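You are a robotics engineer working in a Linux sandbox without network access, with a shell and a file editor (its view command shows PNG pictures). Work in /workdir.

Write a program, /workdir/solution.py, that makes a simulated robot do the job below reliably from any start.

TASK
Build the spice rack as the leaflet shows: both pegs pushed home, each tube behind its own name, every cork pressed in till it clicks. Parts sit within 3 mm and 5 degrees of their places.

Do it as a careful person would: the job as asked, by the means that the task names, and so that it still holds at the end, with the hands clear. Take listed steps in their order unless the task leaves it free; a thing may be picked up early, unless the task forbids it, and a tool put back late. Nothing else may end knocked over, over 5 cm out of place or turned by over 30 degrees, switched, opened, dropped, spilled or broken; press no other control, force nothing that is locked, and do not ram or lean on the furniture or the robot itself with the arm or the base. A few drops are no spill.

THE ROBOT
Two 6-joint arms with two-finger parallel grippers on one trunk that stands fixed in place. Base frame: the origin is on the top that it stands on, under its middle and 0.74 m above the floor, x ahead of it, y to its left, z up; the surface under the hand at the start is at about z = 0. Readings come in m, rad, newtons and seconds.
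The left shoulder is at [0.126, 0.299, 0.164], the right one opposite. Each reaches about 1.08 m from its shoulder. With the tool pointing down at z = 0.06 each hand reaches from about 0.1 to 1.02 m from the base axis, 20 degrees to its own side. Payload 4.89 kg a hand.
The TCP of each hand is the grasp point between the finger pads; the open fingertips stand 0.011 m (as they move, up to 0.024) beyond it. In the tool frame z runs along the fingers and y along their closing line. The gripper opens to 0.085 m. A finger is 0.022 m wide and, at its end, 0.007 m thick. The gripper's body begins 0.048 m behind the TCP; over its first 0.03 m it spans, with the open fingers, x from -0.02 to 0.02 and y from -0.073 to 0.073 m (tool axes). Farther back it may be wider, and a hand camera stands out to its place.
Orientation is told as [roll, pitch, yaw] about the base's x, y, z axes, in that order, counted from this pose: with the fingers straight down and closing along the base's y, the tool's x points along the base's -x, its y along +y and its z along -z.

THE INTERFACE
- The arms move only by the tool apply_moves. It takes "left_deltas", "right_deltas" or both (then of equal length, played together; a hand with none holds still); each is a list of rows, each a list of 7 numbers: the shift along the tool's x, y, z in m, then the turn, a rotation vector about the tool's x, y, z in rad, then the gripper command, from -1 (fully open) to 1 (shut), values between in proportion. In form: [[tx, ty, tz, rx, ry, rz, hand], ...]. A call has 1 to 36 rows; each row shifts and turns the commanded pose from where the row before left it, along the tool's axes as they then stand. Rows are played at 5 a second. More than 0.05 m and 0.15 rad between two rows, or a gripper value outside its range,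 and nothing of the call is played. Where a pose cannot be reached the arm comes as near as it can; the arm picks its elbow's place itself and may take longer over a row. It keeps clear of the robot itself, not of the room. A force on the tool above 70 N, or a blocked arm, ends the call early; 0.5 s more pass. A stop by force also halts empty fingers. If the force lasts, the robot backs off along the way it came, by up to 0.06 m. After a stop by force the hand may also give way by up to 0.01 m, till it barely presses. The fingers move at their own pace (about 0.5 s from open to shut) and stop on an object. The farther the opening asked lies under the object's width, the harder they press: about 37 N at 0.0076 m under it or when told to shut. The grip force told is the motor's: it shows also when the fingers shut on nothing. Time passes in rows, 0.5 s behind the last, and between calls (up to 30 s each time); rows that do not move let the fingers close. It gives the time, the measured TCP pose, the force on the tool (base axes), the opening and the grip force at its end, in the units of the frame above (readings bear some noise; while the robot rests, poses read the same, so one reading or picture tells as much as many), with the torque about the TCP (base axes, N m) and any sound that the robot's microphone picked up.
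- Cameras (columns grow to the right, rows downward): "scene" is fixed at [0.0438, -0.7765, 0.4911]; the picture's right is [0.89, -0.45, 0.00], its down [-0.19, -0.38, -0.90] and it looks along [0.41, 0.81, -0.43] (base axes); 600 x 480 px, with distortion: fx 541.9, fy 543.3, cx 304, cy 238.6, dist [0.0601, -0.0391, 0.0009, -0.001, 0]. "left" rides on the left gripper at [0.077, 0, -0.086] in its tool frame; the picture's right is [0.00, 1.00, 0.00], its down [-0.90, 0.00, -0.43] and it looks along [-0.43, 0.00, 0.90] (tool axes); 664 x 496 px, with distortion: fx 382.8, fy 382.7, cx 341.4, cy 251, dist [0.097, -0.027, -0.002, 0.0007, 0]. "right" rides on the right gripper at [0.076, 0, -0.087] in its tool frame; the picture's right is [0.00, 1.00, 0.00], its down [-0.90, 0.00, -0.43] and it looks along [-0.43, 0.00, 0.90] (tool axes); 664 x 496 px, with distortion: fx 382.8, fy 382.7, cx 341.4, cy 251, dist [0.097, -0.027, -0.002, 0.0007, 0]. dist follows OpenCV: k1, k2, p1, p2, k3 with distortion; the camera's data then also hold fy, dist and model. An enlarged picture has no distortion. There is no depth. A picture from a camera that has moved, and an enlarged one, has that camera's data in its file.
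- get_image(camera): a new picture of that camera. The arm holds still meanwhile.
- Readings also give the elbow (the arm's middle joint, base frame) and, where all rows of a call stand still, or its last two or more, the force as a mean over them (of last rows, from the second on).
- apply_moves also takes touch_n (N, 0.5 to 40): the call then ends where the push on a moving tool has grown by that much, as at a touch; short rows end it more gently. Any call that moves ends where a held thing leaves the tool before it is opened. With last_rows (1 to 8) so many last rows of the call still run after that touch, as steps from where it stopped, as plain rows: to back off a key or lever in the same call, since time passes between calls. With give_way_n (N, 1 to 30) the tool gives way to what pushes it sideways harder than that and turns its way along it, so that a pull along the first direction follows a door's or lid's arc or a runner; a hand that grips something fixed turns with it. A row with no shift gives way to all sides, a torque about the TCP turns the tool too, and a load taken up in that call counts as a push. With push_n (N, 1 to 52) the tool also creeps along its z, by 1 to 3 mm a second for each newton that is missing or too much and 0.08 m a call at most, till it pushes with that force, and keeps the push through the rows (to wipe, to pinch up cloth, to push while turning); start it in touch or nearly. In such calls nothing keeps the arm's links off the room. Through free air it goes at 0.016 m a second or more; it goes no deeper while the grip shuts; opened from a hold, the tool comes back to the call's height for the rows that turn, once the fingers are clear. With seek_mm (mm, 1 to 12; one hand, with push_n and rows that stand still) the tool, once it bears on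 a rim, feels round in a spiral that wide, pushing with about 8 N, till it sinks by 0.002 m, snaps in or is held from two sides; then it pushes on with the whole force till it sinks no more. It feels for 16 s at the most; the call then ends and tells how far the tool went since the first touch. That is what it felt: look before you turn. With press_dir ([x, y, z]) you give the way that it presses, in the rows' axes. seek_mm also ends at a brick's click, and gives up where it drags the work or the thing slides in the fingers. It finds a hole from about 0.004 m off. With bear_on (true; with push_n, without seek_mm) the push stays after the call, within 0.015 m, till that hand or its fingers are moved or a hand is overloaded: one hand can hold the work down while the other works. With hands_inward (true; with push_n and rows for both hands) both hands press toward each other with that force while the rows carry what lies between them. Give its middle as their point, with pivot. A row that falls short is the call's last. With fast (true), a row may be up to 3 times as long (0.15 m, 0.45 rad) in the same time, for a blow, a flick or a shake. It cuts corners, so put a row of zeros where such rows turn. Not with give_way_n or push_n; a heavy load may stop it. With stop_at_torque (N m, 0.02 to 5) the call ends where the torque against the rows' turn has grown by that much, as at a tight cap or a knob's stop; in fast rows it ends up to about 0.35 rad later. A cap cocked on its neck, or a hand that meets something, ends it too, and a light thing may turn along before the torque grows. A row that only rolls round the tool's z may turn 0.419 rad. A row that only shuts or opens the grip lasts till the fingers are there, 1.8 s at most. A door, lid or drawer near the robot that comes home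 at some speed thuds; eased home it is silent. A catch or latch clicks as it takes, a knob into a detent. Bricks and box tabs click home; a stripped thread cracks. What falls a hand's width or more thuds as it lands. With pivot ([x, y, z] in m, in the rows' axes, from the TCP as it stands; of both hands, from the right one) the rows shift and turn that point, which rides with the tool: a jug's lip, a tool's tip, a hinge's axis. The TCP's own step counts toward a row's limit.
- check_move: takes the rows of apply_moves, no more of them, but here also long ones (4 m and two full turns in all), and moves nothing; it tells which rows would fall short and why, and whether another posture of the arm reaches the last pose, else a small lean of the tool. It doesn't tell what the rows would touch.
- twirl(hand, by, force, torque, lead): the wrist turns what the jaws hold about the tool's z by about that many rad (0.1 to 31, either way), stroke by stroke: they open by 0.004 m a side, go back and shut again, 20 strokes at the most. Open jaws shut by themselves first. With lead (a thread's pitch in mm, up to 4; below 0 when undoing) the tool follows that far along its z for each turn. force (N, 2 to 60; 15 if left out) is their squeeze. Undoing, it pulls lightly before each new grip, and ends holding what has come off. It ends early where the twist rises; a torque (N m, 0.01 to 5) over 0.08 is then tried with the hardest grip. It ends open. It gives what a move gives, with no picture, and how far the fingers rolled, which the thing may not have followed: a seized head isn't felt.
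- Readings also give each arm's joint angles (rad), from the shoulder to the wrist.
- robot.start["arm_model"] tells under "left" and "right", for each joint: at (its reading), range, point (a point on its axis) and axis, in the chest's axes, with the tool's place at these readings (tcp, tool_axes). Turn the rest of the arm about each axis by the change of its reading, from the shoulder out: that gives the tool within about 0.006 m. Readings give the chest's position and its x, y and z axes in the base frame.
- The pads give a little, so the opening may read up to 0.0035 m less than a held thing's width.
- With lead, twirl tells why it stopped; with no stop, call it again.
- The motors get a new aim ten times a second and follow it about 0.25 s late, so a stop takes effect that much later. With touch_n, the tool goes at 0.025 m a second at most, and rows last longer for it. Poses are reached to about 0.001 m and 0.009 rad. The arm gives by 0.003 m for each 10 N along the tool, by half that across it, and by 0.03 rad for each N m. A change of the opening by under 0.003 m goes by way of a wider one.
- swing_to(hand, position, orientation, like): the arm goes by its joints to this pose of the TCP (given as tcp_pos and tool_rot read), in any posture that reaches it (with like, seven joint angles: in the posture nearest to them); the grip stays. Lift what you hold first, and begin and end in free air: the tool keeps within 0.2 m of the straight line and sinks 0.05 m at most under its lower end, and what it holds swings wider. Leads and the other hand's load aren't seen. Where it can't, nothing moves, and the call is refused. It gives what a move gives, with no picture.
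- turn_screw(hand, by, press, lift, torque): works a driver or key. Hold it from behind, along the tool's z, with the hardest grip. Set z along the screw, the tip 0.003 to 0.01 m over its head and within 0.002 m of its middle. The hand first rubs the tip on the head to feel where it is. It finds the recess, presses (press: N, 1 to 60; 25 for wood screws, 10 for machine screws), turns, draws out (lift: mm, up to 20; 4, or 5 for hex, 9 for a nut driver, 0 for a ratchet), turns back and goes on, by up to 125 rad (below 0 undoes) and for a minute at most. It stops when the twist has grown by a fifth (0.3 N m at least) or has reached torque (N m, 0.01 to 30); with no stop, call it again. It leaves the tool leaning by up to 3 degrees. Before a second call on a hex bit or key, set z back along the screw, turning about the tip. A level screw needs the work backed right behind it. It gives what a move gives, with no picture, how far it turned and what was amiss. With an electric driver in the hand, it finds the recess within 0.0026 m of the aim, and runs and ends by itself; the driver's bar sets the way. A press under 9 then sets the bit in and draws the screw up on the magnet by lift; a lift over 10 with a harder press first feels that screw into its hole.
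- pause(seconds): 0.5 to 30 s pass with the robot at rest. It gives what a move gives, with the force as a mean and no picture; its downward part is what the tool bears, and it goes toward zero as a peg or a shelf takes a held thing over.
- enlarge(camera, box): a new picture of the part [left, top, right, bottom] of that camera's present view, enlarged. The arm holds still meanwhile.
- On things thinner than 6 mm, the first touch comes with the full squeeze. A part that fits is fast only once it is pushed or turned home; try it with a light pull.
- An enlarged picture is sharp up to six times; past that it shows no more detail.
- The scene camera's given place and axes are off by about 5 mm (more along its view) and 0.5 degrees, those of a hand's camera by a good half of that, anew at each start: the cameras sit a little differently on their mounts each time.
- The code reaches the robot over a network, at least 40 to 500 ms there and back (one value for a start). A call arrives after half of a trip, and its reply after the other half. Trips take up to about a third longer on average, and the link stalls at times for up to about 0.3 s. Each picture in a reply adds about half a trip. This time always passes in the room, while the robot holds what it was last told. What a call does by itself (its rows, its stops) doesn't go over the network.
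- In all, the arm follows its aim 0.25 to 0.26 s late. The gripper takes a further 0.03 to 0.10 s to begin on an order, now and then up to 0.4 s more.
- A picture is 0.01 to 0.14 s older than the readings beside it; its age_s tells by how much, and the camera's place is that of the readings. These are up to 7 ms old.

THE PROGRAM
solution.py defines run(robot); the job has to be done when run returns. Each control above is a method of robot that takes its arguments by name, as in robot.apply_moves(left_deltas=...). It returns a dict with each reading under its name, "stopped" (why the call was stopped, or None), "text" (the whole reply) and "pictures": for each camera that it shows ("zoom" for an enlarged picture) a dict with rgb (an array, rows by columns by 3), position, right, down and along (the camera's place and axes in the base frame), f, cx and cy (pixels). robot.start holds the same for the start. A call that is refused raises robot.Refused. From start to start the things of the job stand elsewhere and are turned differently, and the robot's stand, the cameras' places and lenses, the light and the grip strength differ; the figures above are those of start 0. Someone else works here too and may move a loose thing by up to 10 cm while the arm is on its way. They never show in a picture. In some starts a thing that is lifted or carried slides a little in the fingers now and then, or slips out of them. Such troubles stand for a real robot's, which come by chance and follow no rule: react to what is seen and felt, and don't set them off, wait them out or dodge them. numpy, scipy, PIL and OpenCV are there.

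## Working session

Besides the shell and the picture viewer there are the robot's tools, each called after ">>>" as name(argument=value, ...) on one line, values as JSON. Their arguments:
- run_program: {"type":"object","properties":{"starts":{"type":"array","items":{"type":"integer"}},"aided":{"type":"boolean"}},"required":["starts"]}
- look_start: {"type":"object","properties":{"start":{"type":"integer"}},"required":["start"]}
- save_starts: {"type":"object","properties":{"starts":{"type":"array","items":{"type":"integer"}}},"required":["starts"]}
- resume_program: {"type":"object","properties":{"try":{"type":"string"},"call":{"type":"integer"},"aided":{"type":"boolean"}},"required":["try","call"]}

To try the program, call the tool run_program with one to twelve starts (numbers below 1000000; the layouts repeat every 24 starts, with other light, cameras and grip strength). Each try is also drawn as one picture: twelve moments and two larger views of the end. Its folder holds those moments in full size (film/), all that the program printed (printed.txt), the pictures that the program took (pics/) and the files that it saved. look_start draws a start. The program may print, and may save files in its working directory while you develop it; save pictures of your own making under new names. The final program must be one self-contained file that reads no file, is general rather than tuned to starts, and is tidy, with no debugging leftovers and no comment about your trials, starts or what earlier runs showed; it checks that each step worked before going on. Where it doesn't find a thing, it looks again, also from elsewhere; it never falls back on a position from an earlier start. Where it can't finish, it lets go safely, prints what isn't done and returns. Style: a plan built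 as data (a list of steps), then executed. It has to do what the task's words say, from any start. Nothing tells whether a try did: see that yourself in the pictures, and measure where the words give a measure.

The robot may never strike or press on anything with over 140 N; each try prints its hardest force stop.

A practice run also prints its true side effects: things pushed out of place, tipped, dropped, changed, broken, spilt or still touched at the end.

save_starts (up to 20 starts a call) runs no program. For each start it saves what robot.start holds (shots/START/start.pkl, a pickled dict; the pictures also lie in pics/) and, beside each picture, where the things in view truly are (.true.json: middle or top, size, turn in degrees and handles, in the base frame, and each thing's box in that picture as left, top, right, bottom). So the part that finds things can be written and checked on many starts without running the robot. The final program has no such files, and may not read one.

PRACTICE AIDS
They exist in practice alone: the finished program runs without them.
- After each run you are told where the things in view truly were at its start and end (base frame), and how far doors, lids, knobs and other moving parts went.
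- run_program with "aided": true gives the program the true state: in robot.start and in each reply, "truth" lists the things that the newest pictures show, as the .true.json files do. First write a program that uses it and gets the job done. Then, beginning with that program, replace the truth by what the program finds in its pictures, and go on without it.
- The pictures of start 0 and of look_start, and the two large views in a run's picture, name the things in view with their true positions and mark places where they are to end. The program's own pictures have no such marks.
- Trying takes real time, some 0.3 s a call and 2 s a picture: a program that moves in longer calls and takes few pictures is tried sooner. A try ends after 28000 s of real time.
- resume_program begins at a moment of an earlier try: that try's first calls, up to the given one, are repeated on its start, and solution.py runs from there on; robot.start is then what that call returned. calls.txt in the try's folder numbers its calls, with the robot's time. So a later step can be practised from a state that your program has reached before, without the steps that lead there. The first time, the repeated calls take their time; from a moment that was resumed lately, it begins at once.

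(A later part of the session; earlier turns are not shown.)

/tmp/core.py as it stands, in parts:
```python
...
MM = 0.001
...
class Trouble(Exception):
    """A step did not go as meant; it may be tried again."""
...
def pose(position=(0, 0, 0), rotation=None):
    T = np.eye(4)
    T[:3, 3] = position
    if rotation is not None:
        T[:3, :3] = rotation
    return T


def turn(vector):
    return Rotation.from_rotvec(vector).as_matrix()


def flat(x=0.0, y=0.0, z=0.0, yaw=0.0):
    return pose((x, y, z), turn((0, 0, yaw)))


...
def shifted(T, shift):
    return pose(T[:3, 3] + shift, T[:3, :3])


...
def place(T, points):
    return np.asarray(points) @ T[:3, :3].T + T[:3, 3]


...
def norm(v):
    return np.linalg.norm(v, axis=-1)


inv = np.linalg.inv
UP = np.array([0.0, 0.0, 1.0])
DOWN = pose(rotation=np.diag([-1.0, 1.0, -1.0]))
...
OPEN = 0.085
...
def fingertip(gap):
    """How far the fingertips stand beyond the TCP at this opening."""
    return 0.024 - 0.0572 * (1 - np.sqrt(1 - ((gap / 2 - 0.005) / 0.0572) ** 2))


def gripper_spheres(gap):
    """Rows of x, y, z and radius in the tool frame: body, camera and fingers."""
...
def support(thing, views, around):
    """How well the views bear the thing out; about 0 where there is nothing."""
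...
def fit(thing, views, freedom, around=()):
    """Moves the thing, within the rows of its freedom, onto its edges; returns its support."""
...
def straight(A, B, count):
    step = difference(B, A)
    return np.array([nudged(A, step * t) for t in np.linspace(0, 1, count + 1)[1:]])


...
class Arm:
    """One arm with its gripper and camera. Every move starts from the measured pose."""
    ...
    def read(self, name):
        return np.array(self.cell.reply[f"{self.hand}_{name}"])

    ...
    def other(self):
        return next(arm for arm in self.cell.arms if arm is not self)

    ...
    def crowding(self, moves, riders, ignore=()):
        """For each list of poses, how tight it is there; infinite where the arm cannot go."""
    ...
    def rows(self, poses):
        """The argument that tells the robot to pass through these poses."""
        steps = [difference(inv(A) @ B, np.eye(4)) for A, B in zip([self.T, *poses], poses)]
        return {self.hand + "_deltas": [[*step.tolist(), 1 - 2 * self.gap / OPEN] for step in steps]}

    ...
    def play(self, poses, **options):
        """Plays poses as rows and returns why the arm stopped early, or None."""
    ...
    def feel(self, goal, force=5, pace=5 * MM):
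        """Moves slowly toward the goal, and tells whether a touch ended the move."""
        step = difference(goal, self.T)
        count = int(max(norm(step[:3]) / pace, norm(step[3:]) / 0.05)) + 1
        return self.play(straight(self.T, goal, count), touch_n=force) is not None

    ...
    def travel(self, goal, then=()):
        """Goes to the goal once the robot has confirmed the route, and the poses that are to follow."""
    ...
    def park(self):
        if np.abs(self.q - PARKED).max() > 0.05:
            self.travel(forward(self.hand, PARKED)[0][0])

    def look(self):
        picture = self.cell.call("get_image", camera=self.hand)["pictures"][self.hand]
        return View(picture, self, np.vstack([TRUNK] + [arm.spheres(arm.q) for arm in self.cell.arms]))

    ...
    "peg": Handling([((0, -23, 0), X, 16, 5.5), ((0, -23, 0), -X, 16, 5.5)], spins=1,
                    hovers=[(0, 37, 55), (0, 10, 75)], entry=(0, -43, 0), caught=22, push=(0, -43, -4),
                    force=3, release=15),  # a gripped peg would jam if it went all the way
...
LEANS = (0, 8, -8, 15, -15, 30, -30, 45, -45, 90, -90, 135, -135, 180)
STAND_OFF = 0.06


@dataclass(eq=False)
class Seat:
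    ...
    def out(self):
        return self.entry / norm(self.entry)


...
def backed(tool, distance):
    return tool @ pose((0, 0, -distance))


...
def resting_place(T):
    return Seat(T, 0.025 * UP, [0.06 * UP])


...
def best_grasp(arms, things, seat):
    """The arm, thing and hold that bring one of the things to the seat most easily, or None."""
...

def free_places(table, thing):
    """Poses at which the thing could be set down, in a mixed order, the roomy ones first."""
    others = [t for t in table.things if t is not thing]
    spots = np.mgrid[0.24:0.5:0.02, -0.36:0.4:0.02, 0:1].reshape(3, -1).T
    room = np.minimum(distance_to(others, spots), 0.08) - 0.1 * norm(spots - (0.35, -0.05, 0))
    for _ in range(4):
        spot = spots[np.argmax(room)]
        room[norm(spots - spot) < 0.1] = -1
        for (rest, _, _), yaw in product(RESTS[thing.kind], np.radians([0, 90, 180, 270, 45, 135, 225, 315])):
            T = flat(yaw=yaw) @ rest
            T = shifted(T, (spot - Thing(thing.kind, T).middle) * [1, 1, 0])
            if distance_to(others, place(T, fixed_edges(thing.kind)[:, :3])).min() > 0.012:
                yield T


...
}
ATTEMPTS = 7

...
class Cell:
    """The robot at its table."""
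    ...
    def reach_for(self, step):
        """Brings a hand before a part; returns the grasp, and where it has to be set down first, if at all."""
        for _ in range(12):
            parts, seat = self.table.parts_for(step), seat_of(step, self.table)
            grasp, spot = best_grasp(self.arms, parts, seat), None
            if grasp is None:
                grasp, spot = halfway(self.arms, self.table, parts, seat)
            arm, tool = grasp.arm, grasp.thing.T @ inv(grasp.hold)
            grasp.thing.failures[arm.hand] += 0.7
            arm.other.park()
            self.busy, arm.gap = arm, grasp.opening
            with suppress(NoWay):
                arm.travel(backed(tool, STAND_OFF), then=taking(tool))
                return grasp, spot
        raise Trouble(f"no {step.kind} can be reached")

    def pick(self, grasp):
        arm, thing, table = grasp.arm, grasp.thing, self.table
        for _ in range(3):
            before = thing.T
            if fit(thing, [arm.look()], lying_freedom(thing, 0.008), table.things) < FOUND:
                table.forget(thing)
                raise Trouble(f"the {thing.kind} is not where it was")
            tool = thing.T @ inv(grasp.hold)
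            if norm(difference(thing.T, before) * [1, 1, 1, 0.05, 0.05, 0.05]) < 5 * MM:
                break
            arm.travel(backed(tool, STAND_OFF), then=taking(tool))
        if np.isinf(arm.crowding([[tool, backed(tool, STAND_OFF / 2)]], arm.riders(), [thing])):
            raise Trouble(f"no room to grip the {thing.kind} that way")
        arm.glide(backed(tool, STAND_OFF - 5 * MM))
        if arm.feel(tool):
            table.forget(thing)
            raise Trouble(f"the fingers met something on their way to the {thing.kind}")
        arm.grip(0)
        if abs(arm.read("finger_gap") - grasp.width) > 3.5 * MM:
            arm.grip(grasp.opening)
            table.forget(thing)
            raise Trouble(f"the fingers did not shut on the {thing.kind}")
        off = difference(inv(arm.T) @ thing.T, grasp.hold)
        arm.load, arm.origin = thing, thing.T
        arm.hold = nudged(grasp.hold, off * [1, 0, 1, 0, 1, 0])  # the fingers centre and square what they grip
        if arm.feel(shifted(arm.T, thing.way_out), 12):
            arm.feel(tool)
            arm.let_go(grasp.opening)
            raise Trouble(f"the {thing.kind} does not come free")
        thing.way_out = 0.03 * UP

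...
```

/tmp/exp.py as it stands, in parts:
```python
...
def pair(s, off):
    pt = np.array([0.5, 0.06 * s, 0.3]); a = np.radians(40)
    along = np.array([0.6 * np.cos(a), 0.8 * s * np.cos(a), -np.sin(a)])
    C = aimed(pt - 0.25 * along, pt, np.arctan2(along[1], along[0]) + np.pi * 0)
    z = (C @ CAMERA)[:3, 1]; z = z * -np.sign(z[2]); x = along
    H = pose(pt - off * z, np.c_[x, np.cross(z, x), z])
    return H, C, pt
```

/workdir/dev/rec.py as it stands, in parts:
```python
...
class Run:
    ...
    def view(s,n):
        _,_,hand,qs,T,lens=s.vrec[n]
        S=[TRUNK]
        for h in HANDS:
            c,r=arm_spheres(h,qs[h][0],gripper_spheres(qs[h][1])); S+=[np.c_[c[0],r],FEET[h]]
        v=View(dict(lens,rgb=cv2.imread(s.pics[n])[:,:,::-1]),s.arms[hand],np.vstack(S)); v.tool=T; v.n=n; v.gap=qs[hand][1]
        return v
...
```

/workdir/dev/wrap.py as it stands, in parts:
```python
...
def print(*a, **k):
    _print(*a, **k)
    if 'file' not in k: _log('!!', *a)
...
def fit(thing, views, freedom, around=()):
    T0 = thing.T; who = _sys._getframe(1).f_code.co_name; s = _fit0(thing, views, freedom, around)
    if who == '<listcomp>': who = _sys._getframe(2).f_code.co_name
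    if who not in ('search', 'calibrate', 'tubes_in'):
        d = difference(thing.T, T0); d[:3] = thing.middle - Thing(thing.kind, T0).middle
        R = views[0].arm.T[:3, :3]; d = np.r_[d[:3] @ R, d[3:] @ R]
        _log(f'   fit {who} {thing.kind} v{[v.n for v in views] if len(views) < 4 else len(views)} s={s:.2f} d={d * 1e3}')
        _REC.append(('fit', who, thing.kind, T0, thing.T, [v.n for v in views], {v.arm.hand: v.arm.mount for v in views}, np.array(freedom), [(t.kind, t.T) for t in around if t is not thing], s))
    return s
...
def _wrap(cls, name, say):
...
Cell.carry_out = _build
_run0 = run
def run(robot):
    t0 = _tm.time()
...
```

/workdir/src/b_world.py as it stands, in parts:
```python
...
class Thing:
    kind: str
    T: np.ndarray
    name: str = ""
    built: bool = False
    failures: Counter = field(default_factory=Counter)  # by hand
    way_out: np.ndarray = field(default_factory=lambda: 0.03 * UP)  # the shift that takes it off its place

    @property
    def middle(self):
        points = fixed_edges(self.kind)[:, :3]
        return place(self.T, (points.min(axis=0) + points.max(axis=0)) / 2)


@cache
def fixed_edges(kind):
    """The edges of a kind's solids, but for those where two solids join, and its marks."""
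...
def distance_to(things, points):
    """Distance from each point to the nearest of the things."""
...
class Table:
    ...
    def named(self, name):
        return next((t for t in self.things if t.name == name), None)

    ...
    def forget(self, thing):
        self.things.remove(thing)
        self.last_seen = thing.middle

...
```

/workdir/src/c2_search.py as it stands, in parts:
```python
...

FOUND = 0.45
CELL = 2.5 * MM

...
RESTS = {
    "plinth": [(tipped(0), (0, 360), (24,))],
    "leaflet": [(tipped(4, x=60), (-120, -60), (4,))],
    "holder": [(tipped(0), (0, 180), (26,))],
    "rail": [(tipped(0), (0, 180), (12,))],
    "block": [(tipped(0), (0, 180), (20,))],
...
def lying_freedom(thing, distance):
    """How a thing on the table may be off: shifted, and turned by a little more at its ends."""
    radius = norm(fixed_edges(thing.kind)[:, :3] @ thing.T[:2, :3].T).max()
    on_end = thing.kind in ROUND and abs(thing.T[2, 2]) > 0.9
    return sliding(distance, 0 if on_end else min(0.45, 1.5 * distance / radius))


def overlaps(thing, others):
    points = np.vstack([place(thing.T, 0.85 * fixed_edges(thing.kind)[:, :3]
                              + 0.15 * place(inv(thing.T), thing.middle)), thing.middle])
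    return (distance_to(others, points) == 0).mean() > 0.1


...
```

View /workdir/dev/a.png

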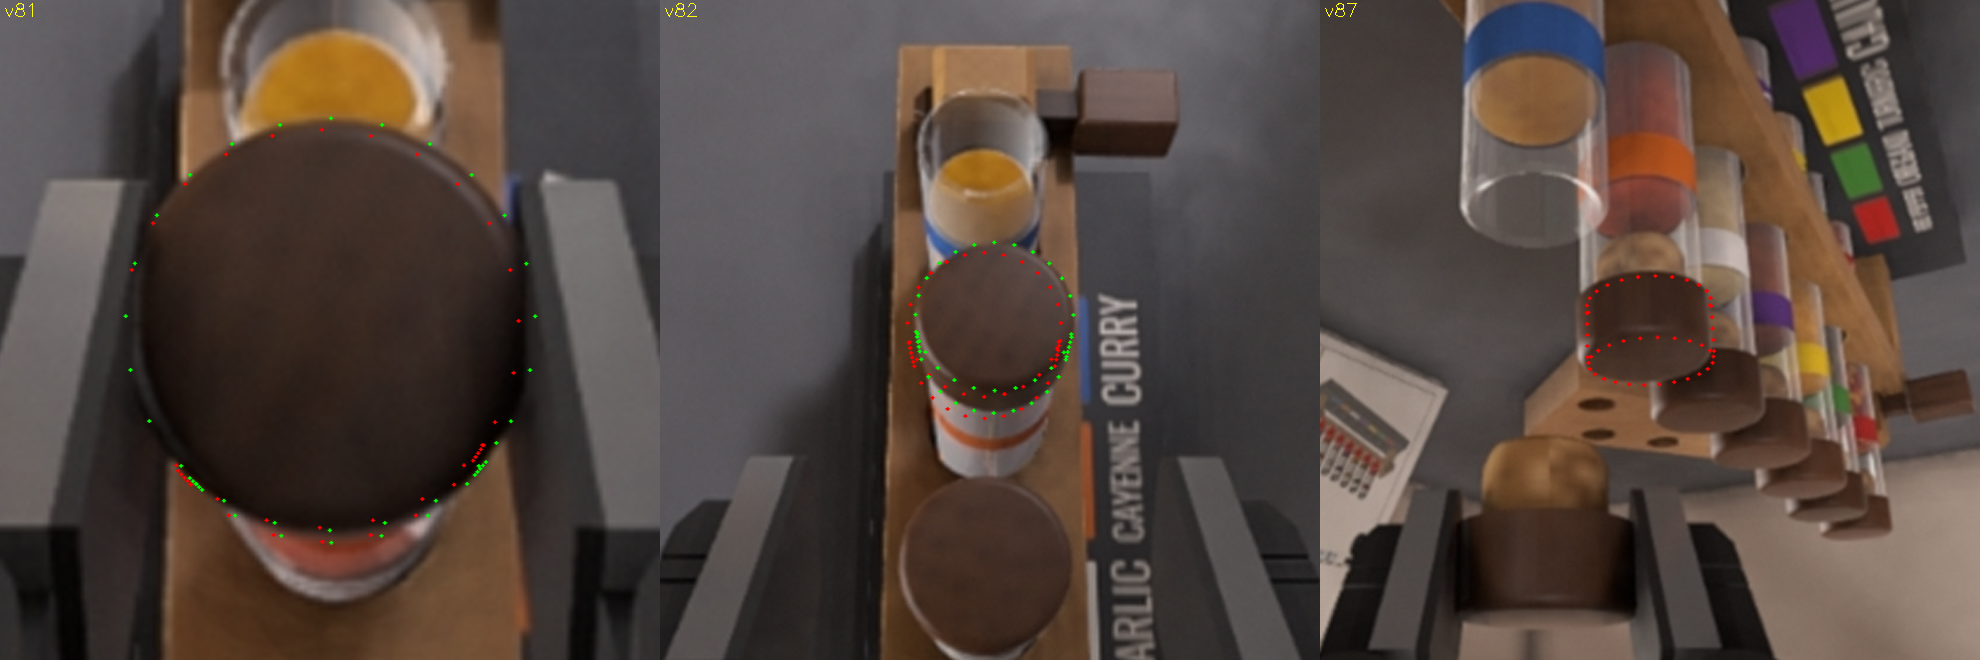

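```bash
cd /workdir && python3 - <<'E'
def sub(p,*pairs):
    s=open(p).read()
    for a,b in pairs:
        assert s.count(a)==1,(p,a,s.count(a))
        s=s.replace(a,b)
    open(p,'w').write(s)
sub('src/b_world.py',
('''    way_out: np.ndarray''','''    close_ups: list = field(default_factory=list)  # views of it as it lies now
    way_out: np.ndarray'''),
('''    @property
    def middle(self):
''','''    @property
    def points(self):
        return place(self.T, fixed_edges(self.kind)[:, :3])

    @property
    def middle(self):
'''))
sub('src/c2_search.py',
('FOUND = 0.45\n','FOUND, SURE = 0.45, 0.62  # of the support that views give a thing\n'),
('''    points = np.vstack([place(thing.T, 0.85 * fixed_edges(thing.kind)[:, :3]
                              + 0.15 * place(inv(thing.T), thing.middle)), thing.middle])
    return (distance_to(others, points) == 0).mean() > 0.1
''','''    return (distance_to(others, 0.85 * thing.points + 0.15 * thing.middle) == 0).mean() > 0.1


def restings(kind, spot, step):
    """Things of a kind in all ways to rest over a spot, turned in steps of so many degrees."""
    for rest, turns, _ in RESTS[kind]:
        for yaw in np.radians(np.arange(*turns, step)):
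            thing = Thing(kind, flat(yaw=yaw) @ rest)
            thing.T = shifted(thing.T, (spot - thing.middle) * [1, 1, 0])
            yield thing


def best_resting(thing, views, around):
    """The support and the pose of the way to rest in the thing's place that the views bear out best."""
    others = [t for t in around if t is not thing]
    guesses = [guess for guess in restings(thing.kind, thing.middle, 30) if not overlaps(guess, others)]
    rated = [(fit(guess, views, lying_freedom(guess, 0.008), others), guess.T) for guess in guesses]
    return max(rated, key=lambda pair: pair[0], default=(0, None))
'''))
s=open('src/e_plan.py').read(); a=s.index('def free_places')
s=s[:a]+'''def best_drag(arms, table, thing):
    """The arm, tool pose and shift with which shut fingertips draw the thing out into free room."""
    others, points = [t for t in table.things if t is not thing], thing.points
    top = points[points[:, 2] > points[:, 2].max() - 1.5 * MM].mean(axis=0)
    ways = [turn((0, 0, yaw)) @ X * 0.04 for yaw in np.radians(np.arange(0, 360, 15))]
    way = min(ways, key=lambda way: norm(thing.middle + way - MIDDLE)
              + sum(np.exp(-distance_to(others, points + share * way) / 0.03).mean() for share in (0.3, 1)))
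    options = []
    for arm, yaw, lean in product(arms, np.radians(np.arange(0, 360, 30)), (0, 0.25, -0.25, 0.5, -0.5)):
        tool = backed(flat(*top, yaw) @ DOWN @ pose(rotation=turn(lean * Y)), fingertip(0))
        moves = [[backed(tool, STAND_OFF), tool, shifted(tool, way)]]
        options.append((arm.crowding(moves, gripper_spheres(0), [thing])[0] + 4 * abs(lean), arm, tool))
    cost, arm, tool = min(options, key=lambda option: option[0])
    if np.isinf(cost) or top[2] > 0.05:
        raise Trouble(f"no way to grip the {thing.kind}, nor to draw it out")
    return arm, tool, way


def free_places(table, thing):
    """Poses at which the thing could be set down, the roomy ones first."""
    others = [t for t in table.things if t is not thing]
    spots = np.mgrid[0.24:0.5:0.02, -0.36:0.4:0.02, 0:1].reshape(3, -1).T
    room = np.minimum(distance_to(others, spots), 0.08) - 0.1 * norm(spots - MIDDLE)
    for _ in range(4):
        spot = spots[np.argmax(room)]
        room[norm(spots - spot) < 0.1] = -1
        yield from (t.T for t in restings(thing.kind, spot, 45) if distance_to(others, t.points).min() > 0.012)


def halfway(arms, table, things, seat):
    """A grasp and a resting place from which a thing that cannot go to its seat directly can."""
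    for thing in things:
        for T in free_places(table, thing) if best_grasp(arms, [thing], resting_place(thing.T)) else []:
            grasp = best_grasp(arms, [thing], resting_place(T))
            if grasp:
                now, thing.T = thing.T, T @ grasp.spin
                onward, thing.T = best_grasp(arms, [thing], seat), now
                if onward:
                    return grasp, resting_place(T)
    return None, None
'''
s=s.replace("STAND_OFF = 0.06\n","STAND_OFF = 0.06\nMIDDLE = np.array([0.35, -0.05, 0])  # of the part of the table that both arms reach well\n")
s=s.replace("entry=(0, -43, 0), caught=22","entry=(0, -43, 0.5), caught=22")
open('src/e_plan.py','w').write(s)
sub('src/f_cell.py',
('''                grasp, spot = halfway(self.arms, self.table, parts, seat)
''','''                grasp, spot = halfway(self.arms, self.table, parts, seat)
            if grasp is None:
                self.draw_out(parts[self.dice.integers(len(parts))])
                raise Trouble(f"the {step.kind} could not be gripped where it lay, and was drawn out")
'''),
('''    def pick(self, grasp):
        arm, thing, table = grasp.arm, grasp.thing, self.table
        for _ in range(3):
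            before = thing.T
            if fit(thing, [arm.look()], lying_freedom(thing, 0.008), table.things) < FOUND:
                table.forget(thing)
                raise Trouble(f"the {thing.kind} is not where it was")
            tool''','''    def draw_out(self, thing):
        """Draws a thing along the table with shut fingertips, away from what hems it in."""
        arm, tool, way = best_drag(self.arms, self.table, thing)
        arm.other.park()
        self.busy, arm.gap = arm, 0
        arm.travel(backed(tool, STAND_OFF), then=[tool, shifted(tool, way)])
        self.table.forget(thing)
        arm.feel(backed(tool, 0.012))
        if arm.feel(backed(tool, -0.006), 2, pace=1.5 * MM):
            arm.play(straight(arm.T, shifted(arm.T, way), 16), push_n=3, press_dir=(-UP @ arm.T[:3, :3]).tolist())
        arm.feel(backed(arm.T, 0.01))

    def measure_part(self, thing, view):
        """Measures from close by where a loose part is and, if there is any doubt, which way up."""
        things, thing.close_ups = self.table.things, [view, *thing.close_ups]
        seen = fit(thing, [view], lying_freedom(thing, 0.008), things)
        if seen < SURE:
            better, T = best_resting(thing, thing.close_ups, things)
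            if better > max(FOUND, support(thing, thing.close_ups, things) + 0.06):
                thing.T = T
                raise Trouble(f"the {thing.kind} lies another way than it seemed")
        if seen < FOUND:
            self.table.forget(thing)
            raise Trouble(f"the {thing.kind} is not where it was")

    def pick(self, grasp):
        arm, thing, table = grasp.arm, grasp.thing, self.table
        for _ in range(3):
            before = thing.T
            self.measure_part(thing, arm.look())
            tool'''),
("        arm.load, arm.origin = thing, thing.T\n","        arm.load, arm.origin, thing.close_ups = thing, thing.T, []\n"),
("ATTEMPTS = 7","ATTEMPTS = 9"),
)
sub('dev/wrap.py',
("if who not in ('search', 'calibrate', 'tubes_in'):","if who not in ('search', 'calibrate', 'tubes_in', 'best_resting'):"),
("_run0 = run\n",'''_wrap(Cell, 'draw_out', lambda s, r, t: f'pick-drag {t.kind} {t.middle * 1e3}')
_DROPS = []
if DROP_TEST:
    _rows0 = Arm.rows
    def _rows(self, poses):
        k = _rows0(self, poses); f = _sys._getframe(1)
        if self.load and _DROPS and _STEP[0] in _DROPS and f.f_code.co_name == 'play' and _sys._getframe(3).f_code.co_name == 'travel' and len(poses) > 8:
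            _DROPS.remove(_STEP[0]); rows = k[self.hand + '_deltas']; i = int(_RNG.integers(2, min(len(rows), 30) - 1))
            g = 1 - 2 * (float(self.read('finger_gap')) + 0.012) / OPEN
            rows[:] = rows[:i] + [r[:6] + [g] for r in rows[i:i + 2]] + [[0] * 6 + [g]] + [[0] * 6 + [1]] * 3
            print(f'INJECT {_STEP[0]} row {i}/{len(poses)} at', (poses[i][:3, 3] * 1e3).round())
        return k
    Arm.rows = _rows
    _STEP = [None]; _co = Cell.carry_out
    def _co2(self, st):
        global _RNG
        if _STEP[0] is None:
            _RNG = np.random.default_rng(int(self.robot.start['pictures']['scene']['rgb'].sum()))
            _DROPS.extend([f'tube {_RNG.integers(1, 8)}', *(f'cork {n}' for n in _RNG.choice(7, 2, replace=False) + 1), _RNG.choice(['upright 1', 'upright 2', 'rail', 'peg 1', 'peg 2'])])
        _STEP[0] = st.name
        if self.table.named(st.onto) is None or not self.table.named(st.onto).built: return True
        try: ok = _co(self, st)
        except LookupError as e: print(e); ok = False
        if not ok: print('FAILED', st.name)
        return ok or st.kind not in ('upright', 'rail')
    Cell.carry_out = _co2
_run0 = run
'''))
E
cat > dev/build.sh <<'E'
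#!/bin/bash
cd /workdir; cat src/*.py > /tmp/core.py; python3 dev/lint.py /tmp/core.py
if [ "$1" = final ]; then cp /tmp/core.py solution.py; else (cat /tmp/core.py; echo; [ "$1" = drop ] && echo "DROP_TEST = True" || echo "DROP_TEST = False"; cat dev/wrap.py) > solution.py; fi
python3 -c "import ast;ast.parse(open('/workdir/solution.py').read())"; wc -l /tmp/core.py
E
dev/build.sh drop
cat > /tmp/u5.py <<'E'
import sys; sys.path.insert(0,'/workdir/dev')
from rec import *
import time
for name in ('024_start134','024_start121','024_start141','024_start126'):
    r=Run(name); out=[]
    for f in r.fits:
        if f[1]=='pick':
            v=r.view(f[5][0]); K=[Thing(k,T) for k,T in f[8]]; t=Thing(f[2],f[3]); s=fit(t,[v],lying_freedom(t,.008),K); t0=time.time()
            b,T=best_resting(t,[v],K)
            same=T is not None and abs(T[2,2]-t.T[2,2])<.1 and norm(Thing(t.kind,T).middle-t.middle)<.003
            out.append(f"{f[2][0]}{s:.2f}"+('' if same else f'/{b:.2f}'+('' if T is None else f'z{T[2,2]:.1f}')))
    print(name,*out)
E
python3 /tmp/u5.py
```

```text
long lines [553]
1638 /tmp/core.py
024_start134 u0.86 u0.84 r0.95 p0.71 p0.73 t0.78/0.00 t0.78/0.00 t0.73/0.00 t0.78/0.00 t0.78/0.00 t0.77/0.00 t0.79/0.00 c0.68 c0.71 c0.77 c0.78 c0.40/0.61z0.4 c0.74 c0.70 c0.43/0.63z0.4 c0.38/0.61z0.4 c0.41/0.61z0.4 c0.37/0.61z0.4 c0.39/0.61z0.4 c0.39/0.61z0.4 c0.39/0.61z0.4
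024_start121 u0.85 u0.86 r0.93 p0.74 p0.74 p0.75 t0.75/0.00 t0.78/0.00 t0.73/0.00 t0.82/0.00 t0.75/0.00 t0.75/0.00 t0.81/0.00 c0.69 c0.79 c0.77 c0.78 c0.72 c0.70 c0.69 c0.56 c0.66 c0.68
024_start141 u0.85 u0.74/0.22z1.0 u0.74 r0.94 p0.68 p0.71 t0.70/0.00 t0.78/0.00 t0.69/0.00 t0.81/0.00 t0.76/0.00 t0.76/0.00 t0.79/0.00 c0.68 c0.66 c0.68 c0.65 c0.67 c0.68 c0.73
024_start126 u0.87 u0.81 r0.95 p0.74 p0.75 t0.77/0.00 t0.74/0.00 t0.70/0.00 t0.78/0.00 t0.72/0.00 t0.72/0.00 t0.76/0.00 c0.76 c0.69 c0.73 c0.72 c0.78 c0.73 c0.71
```

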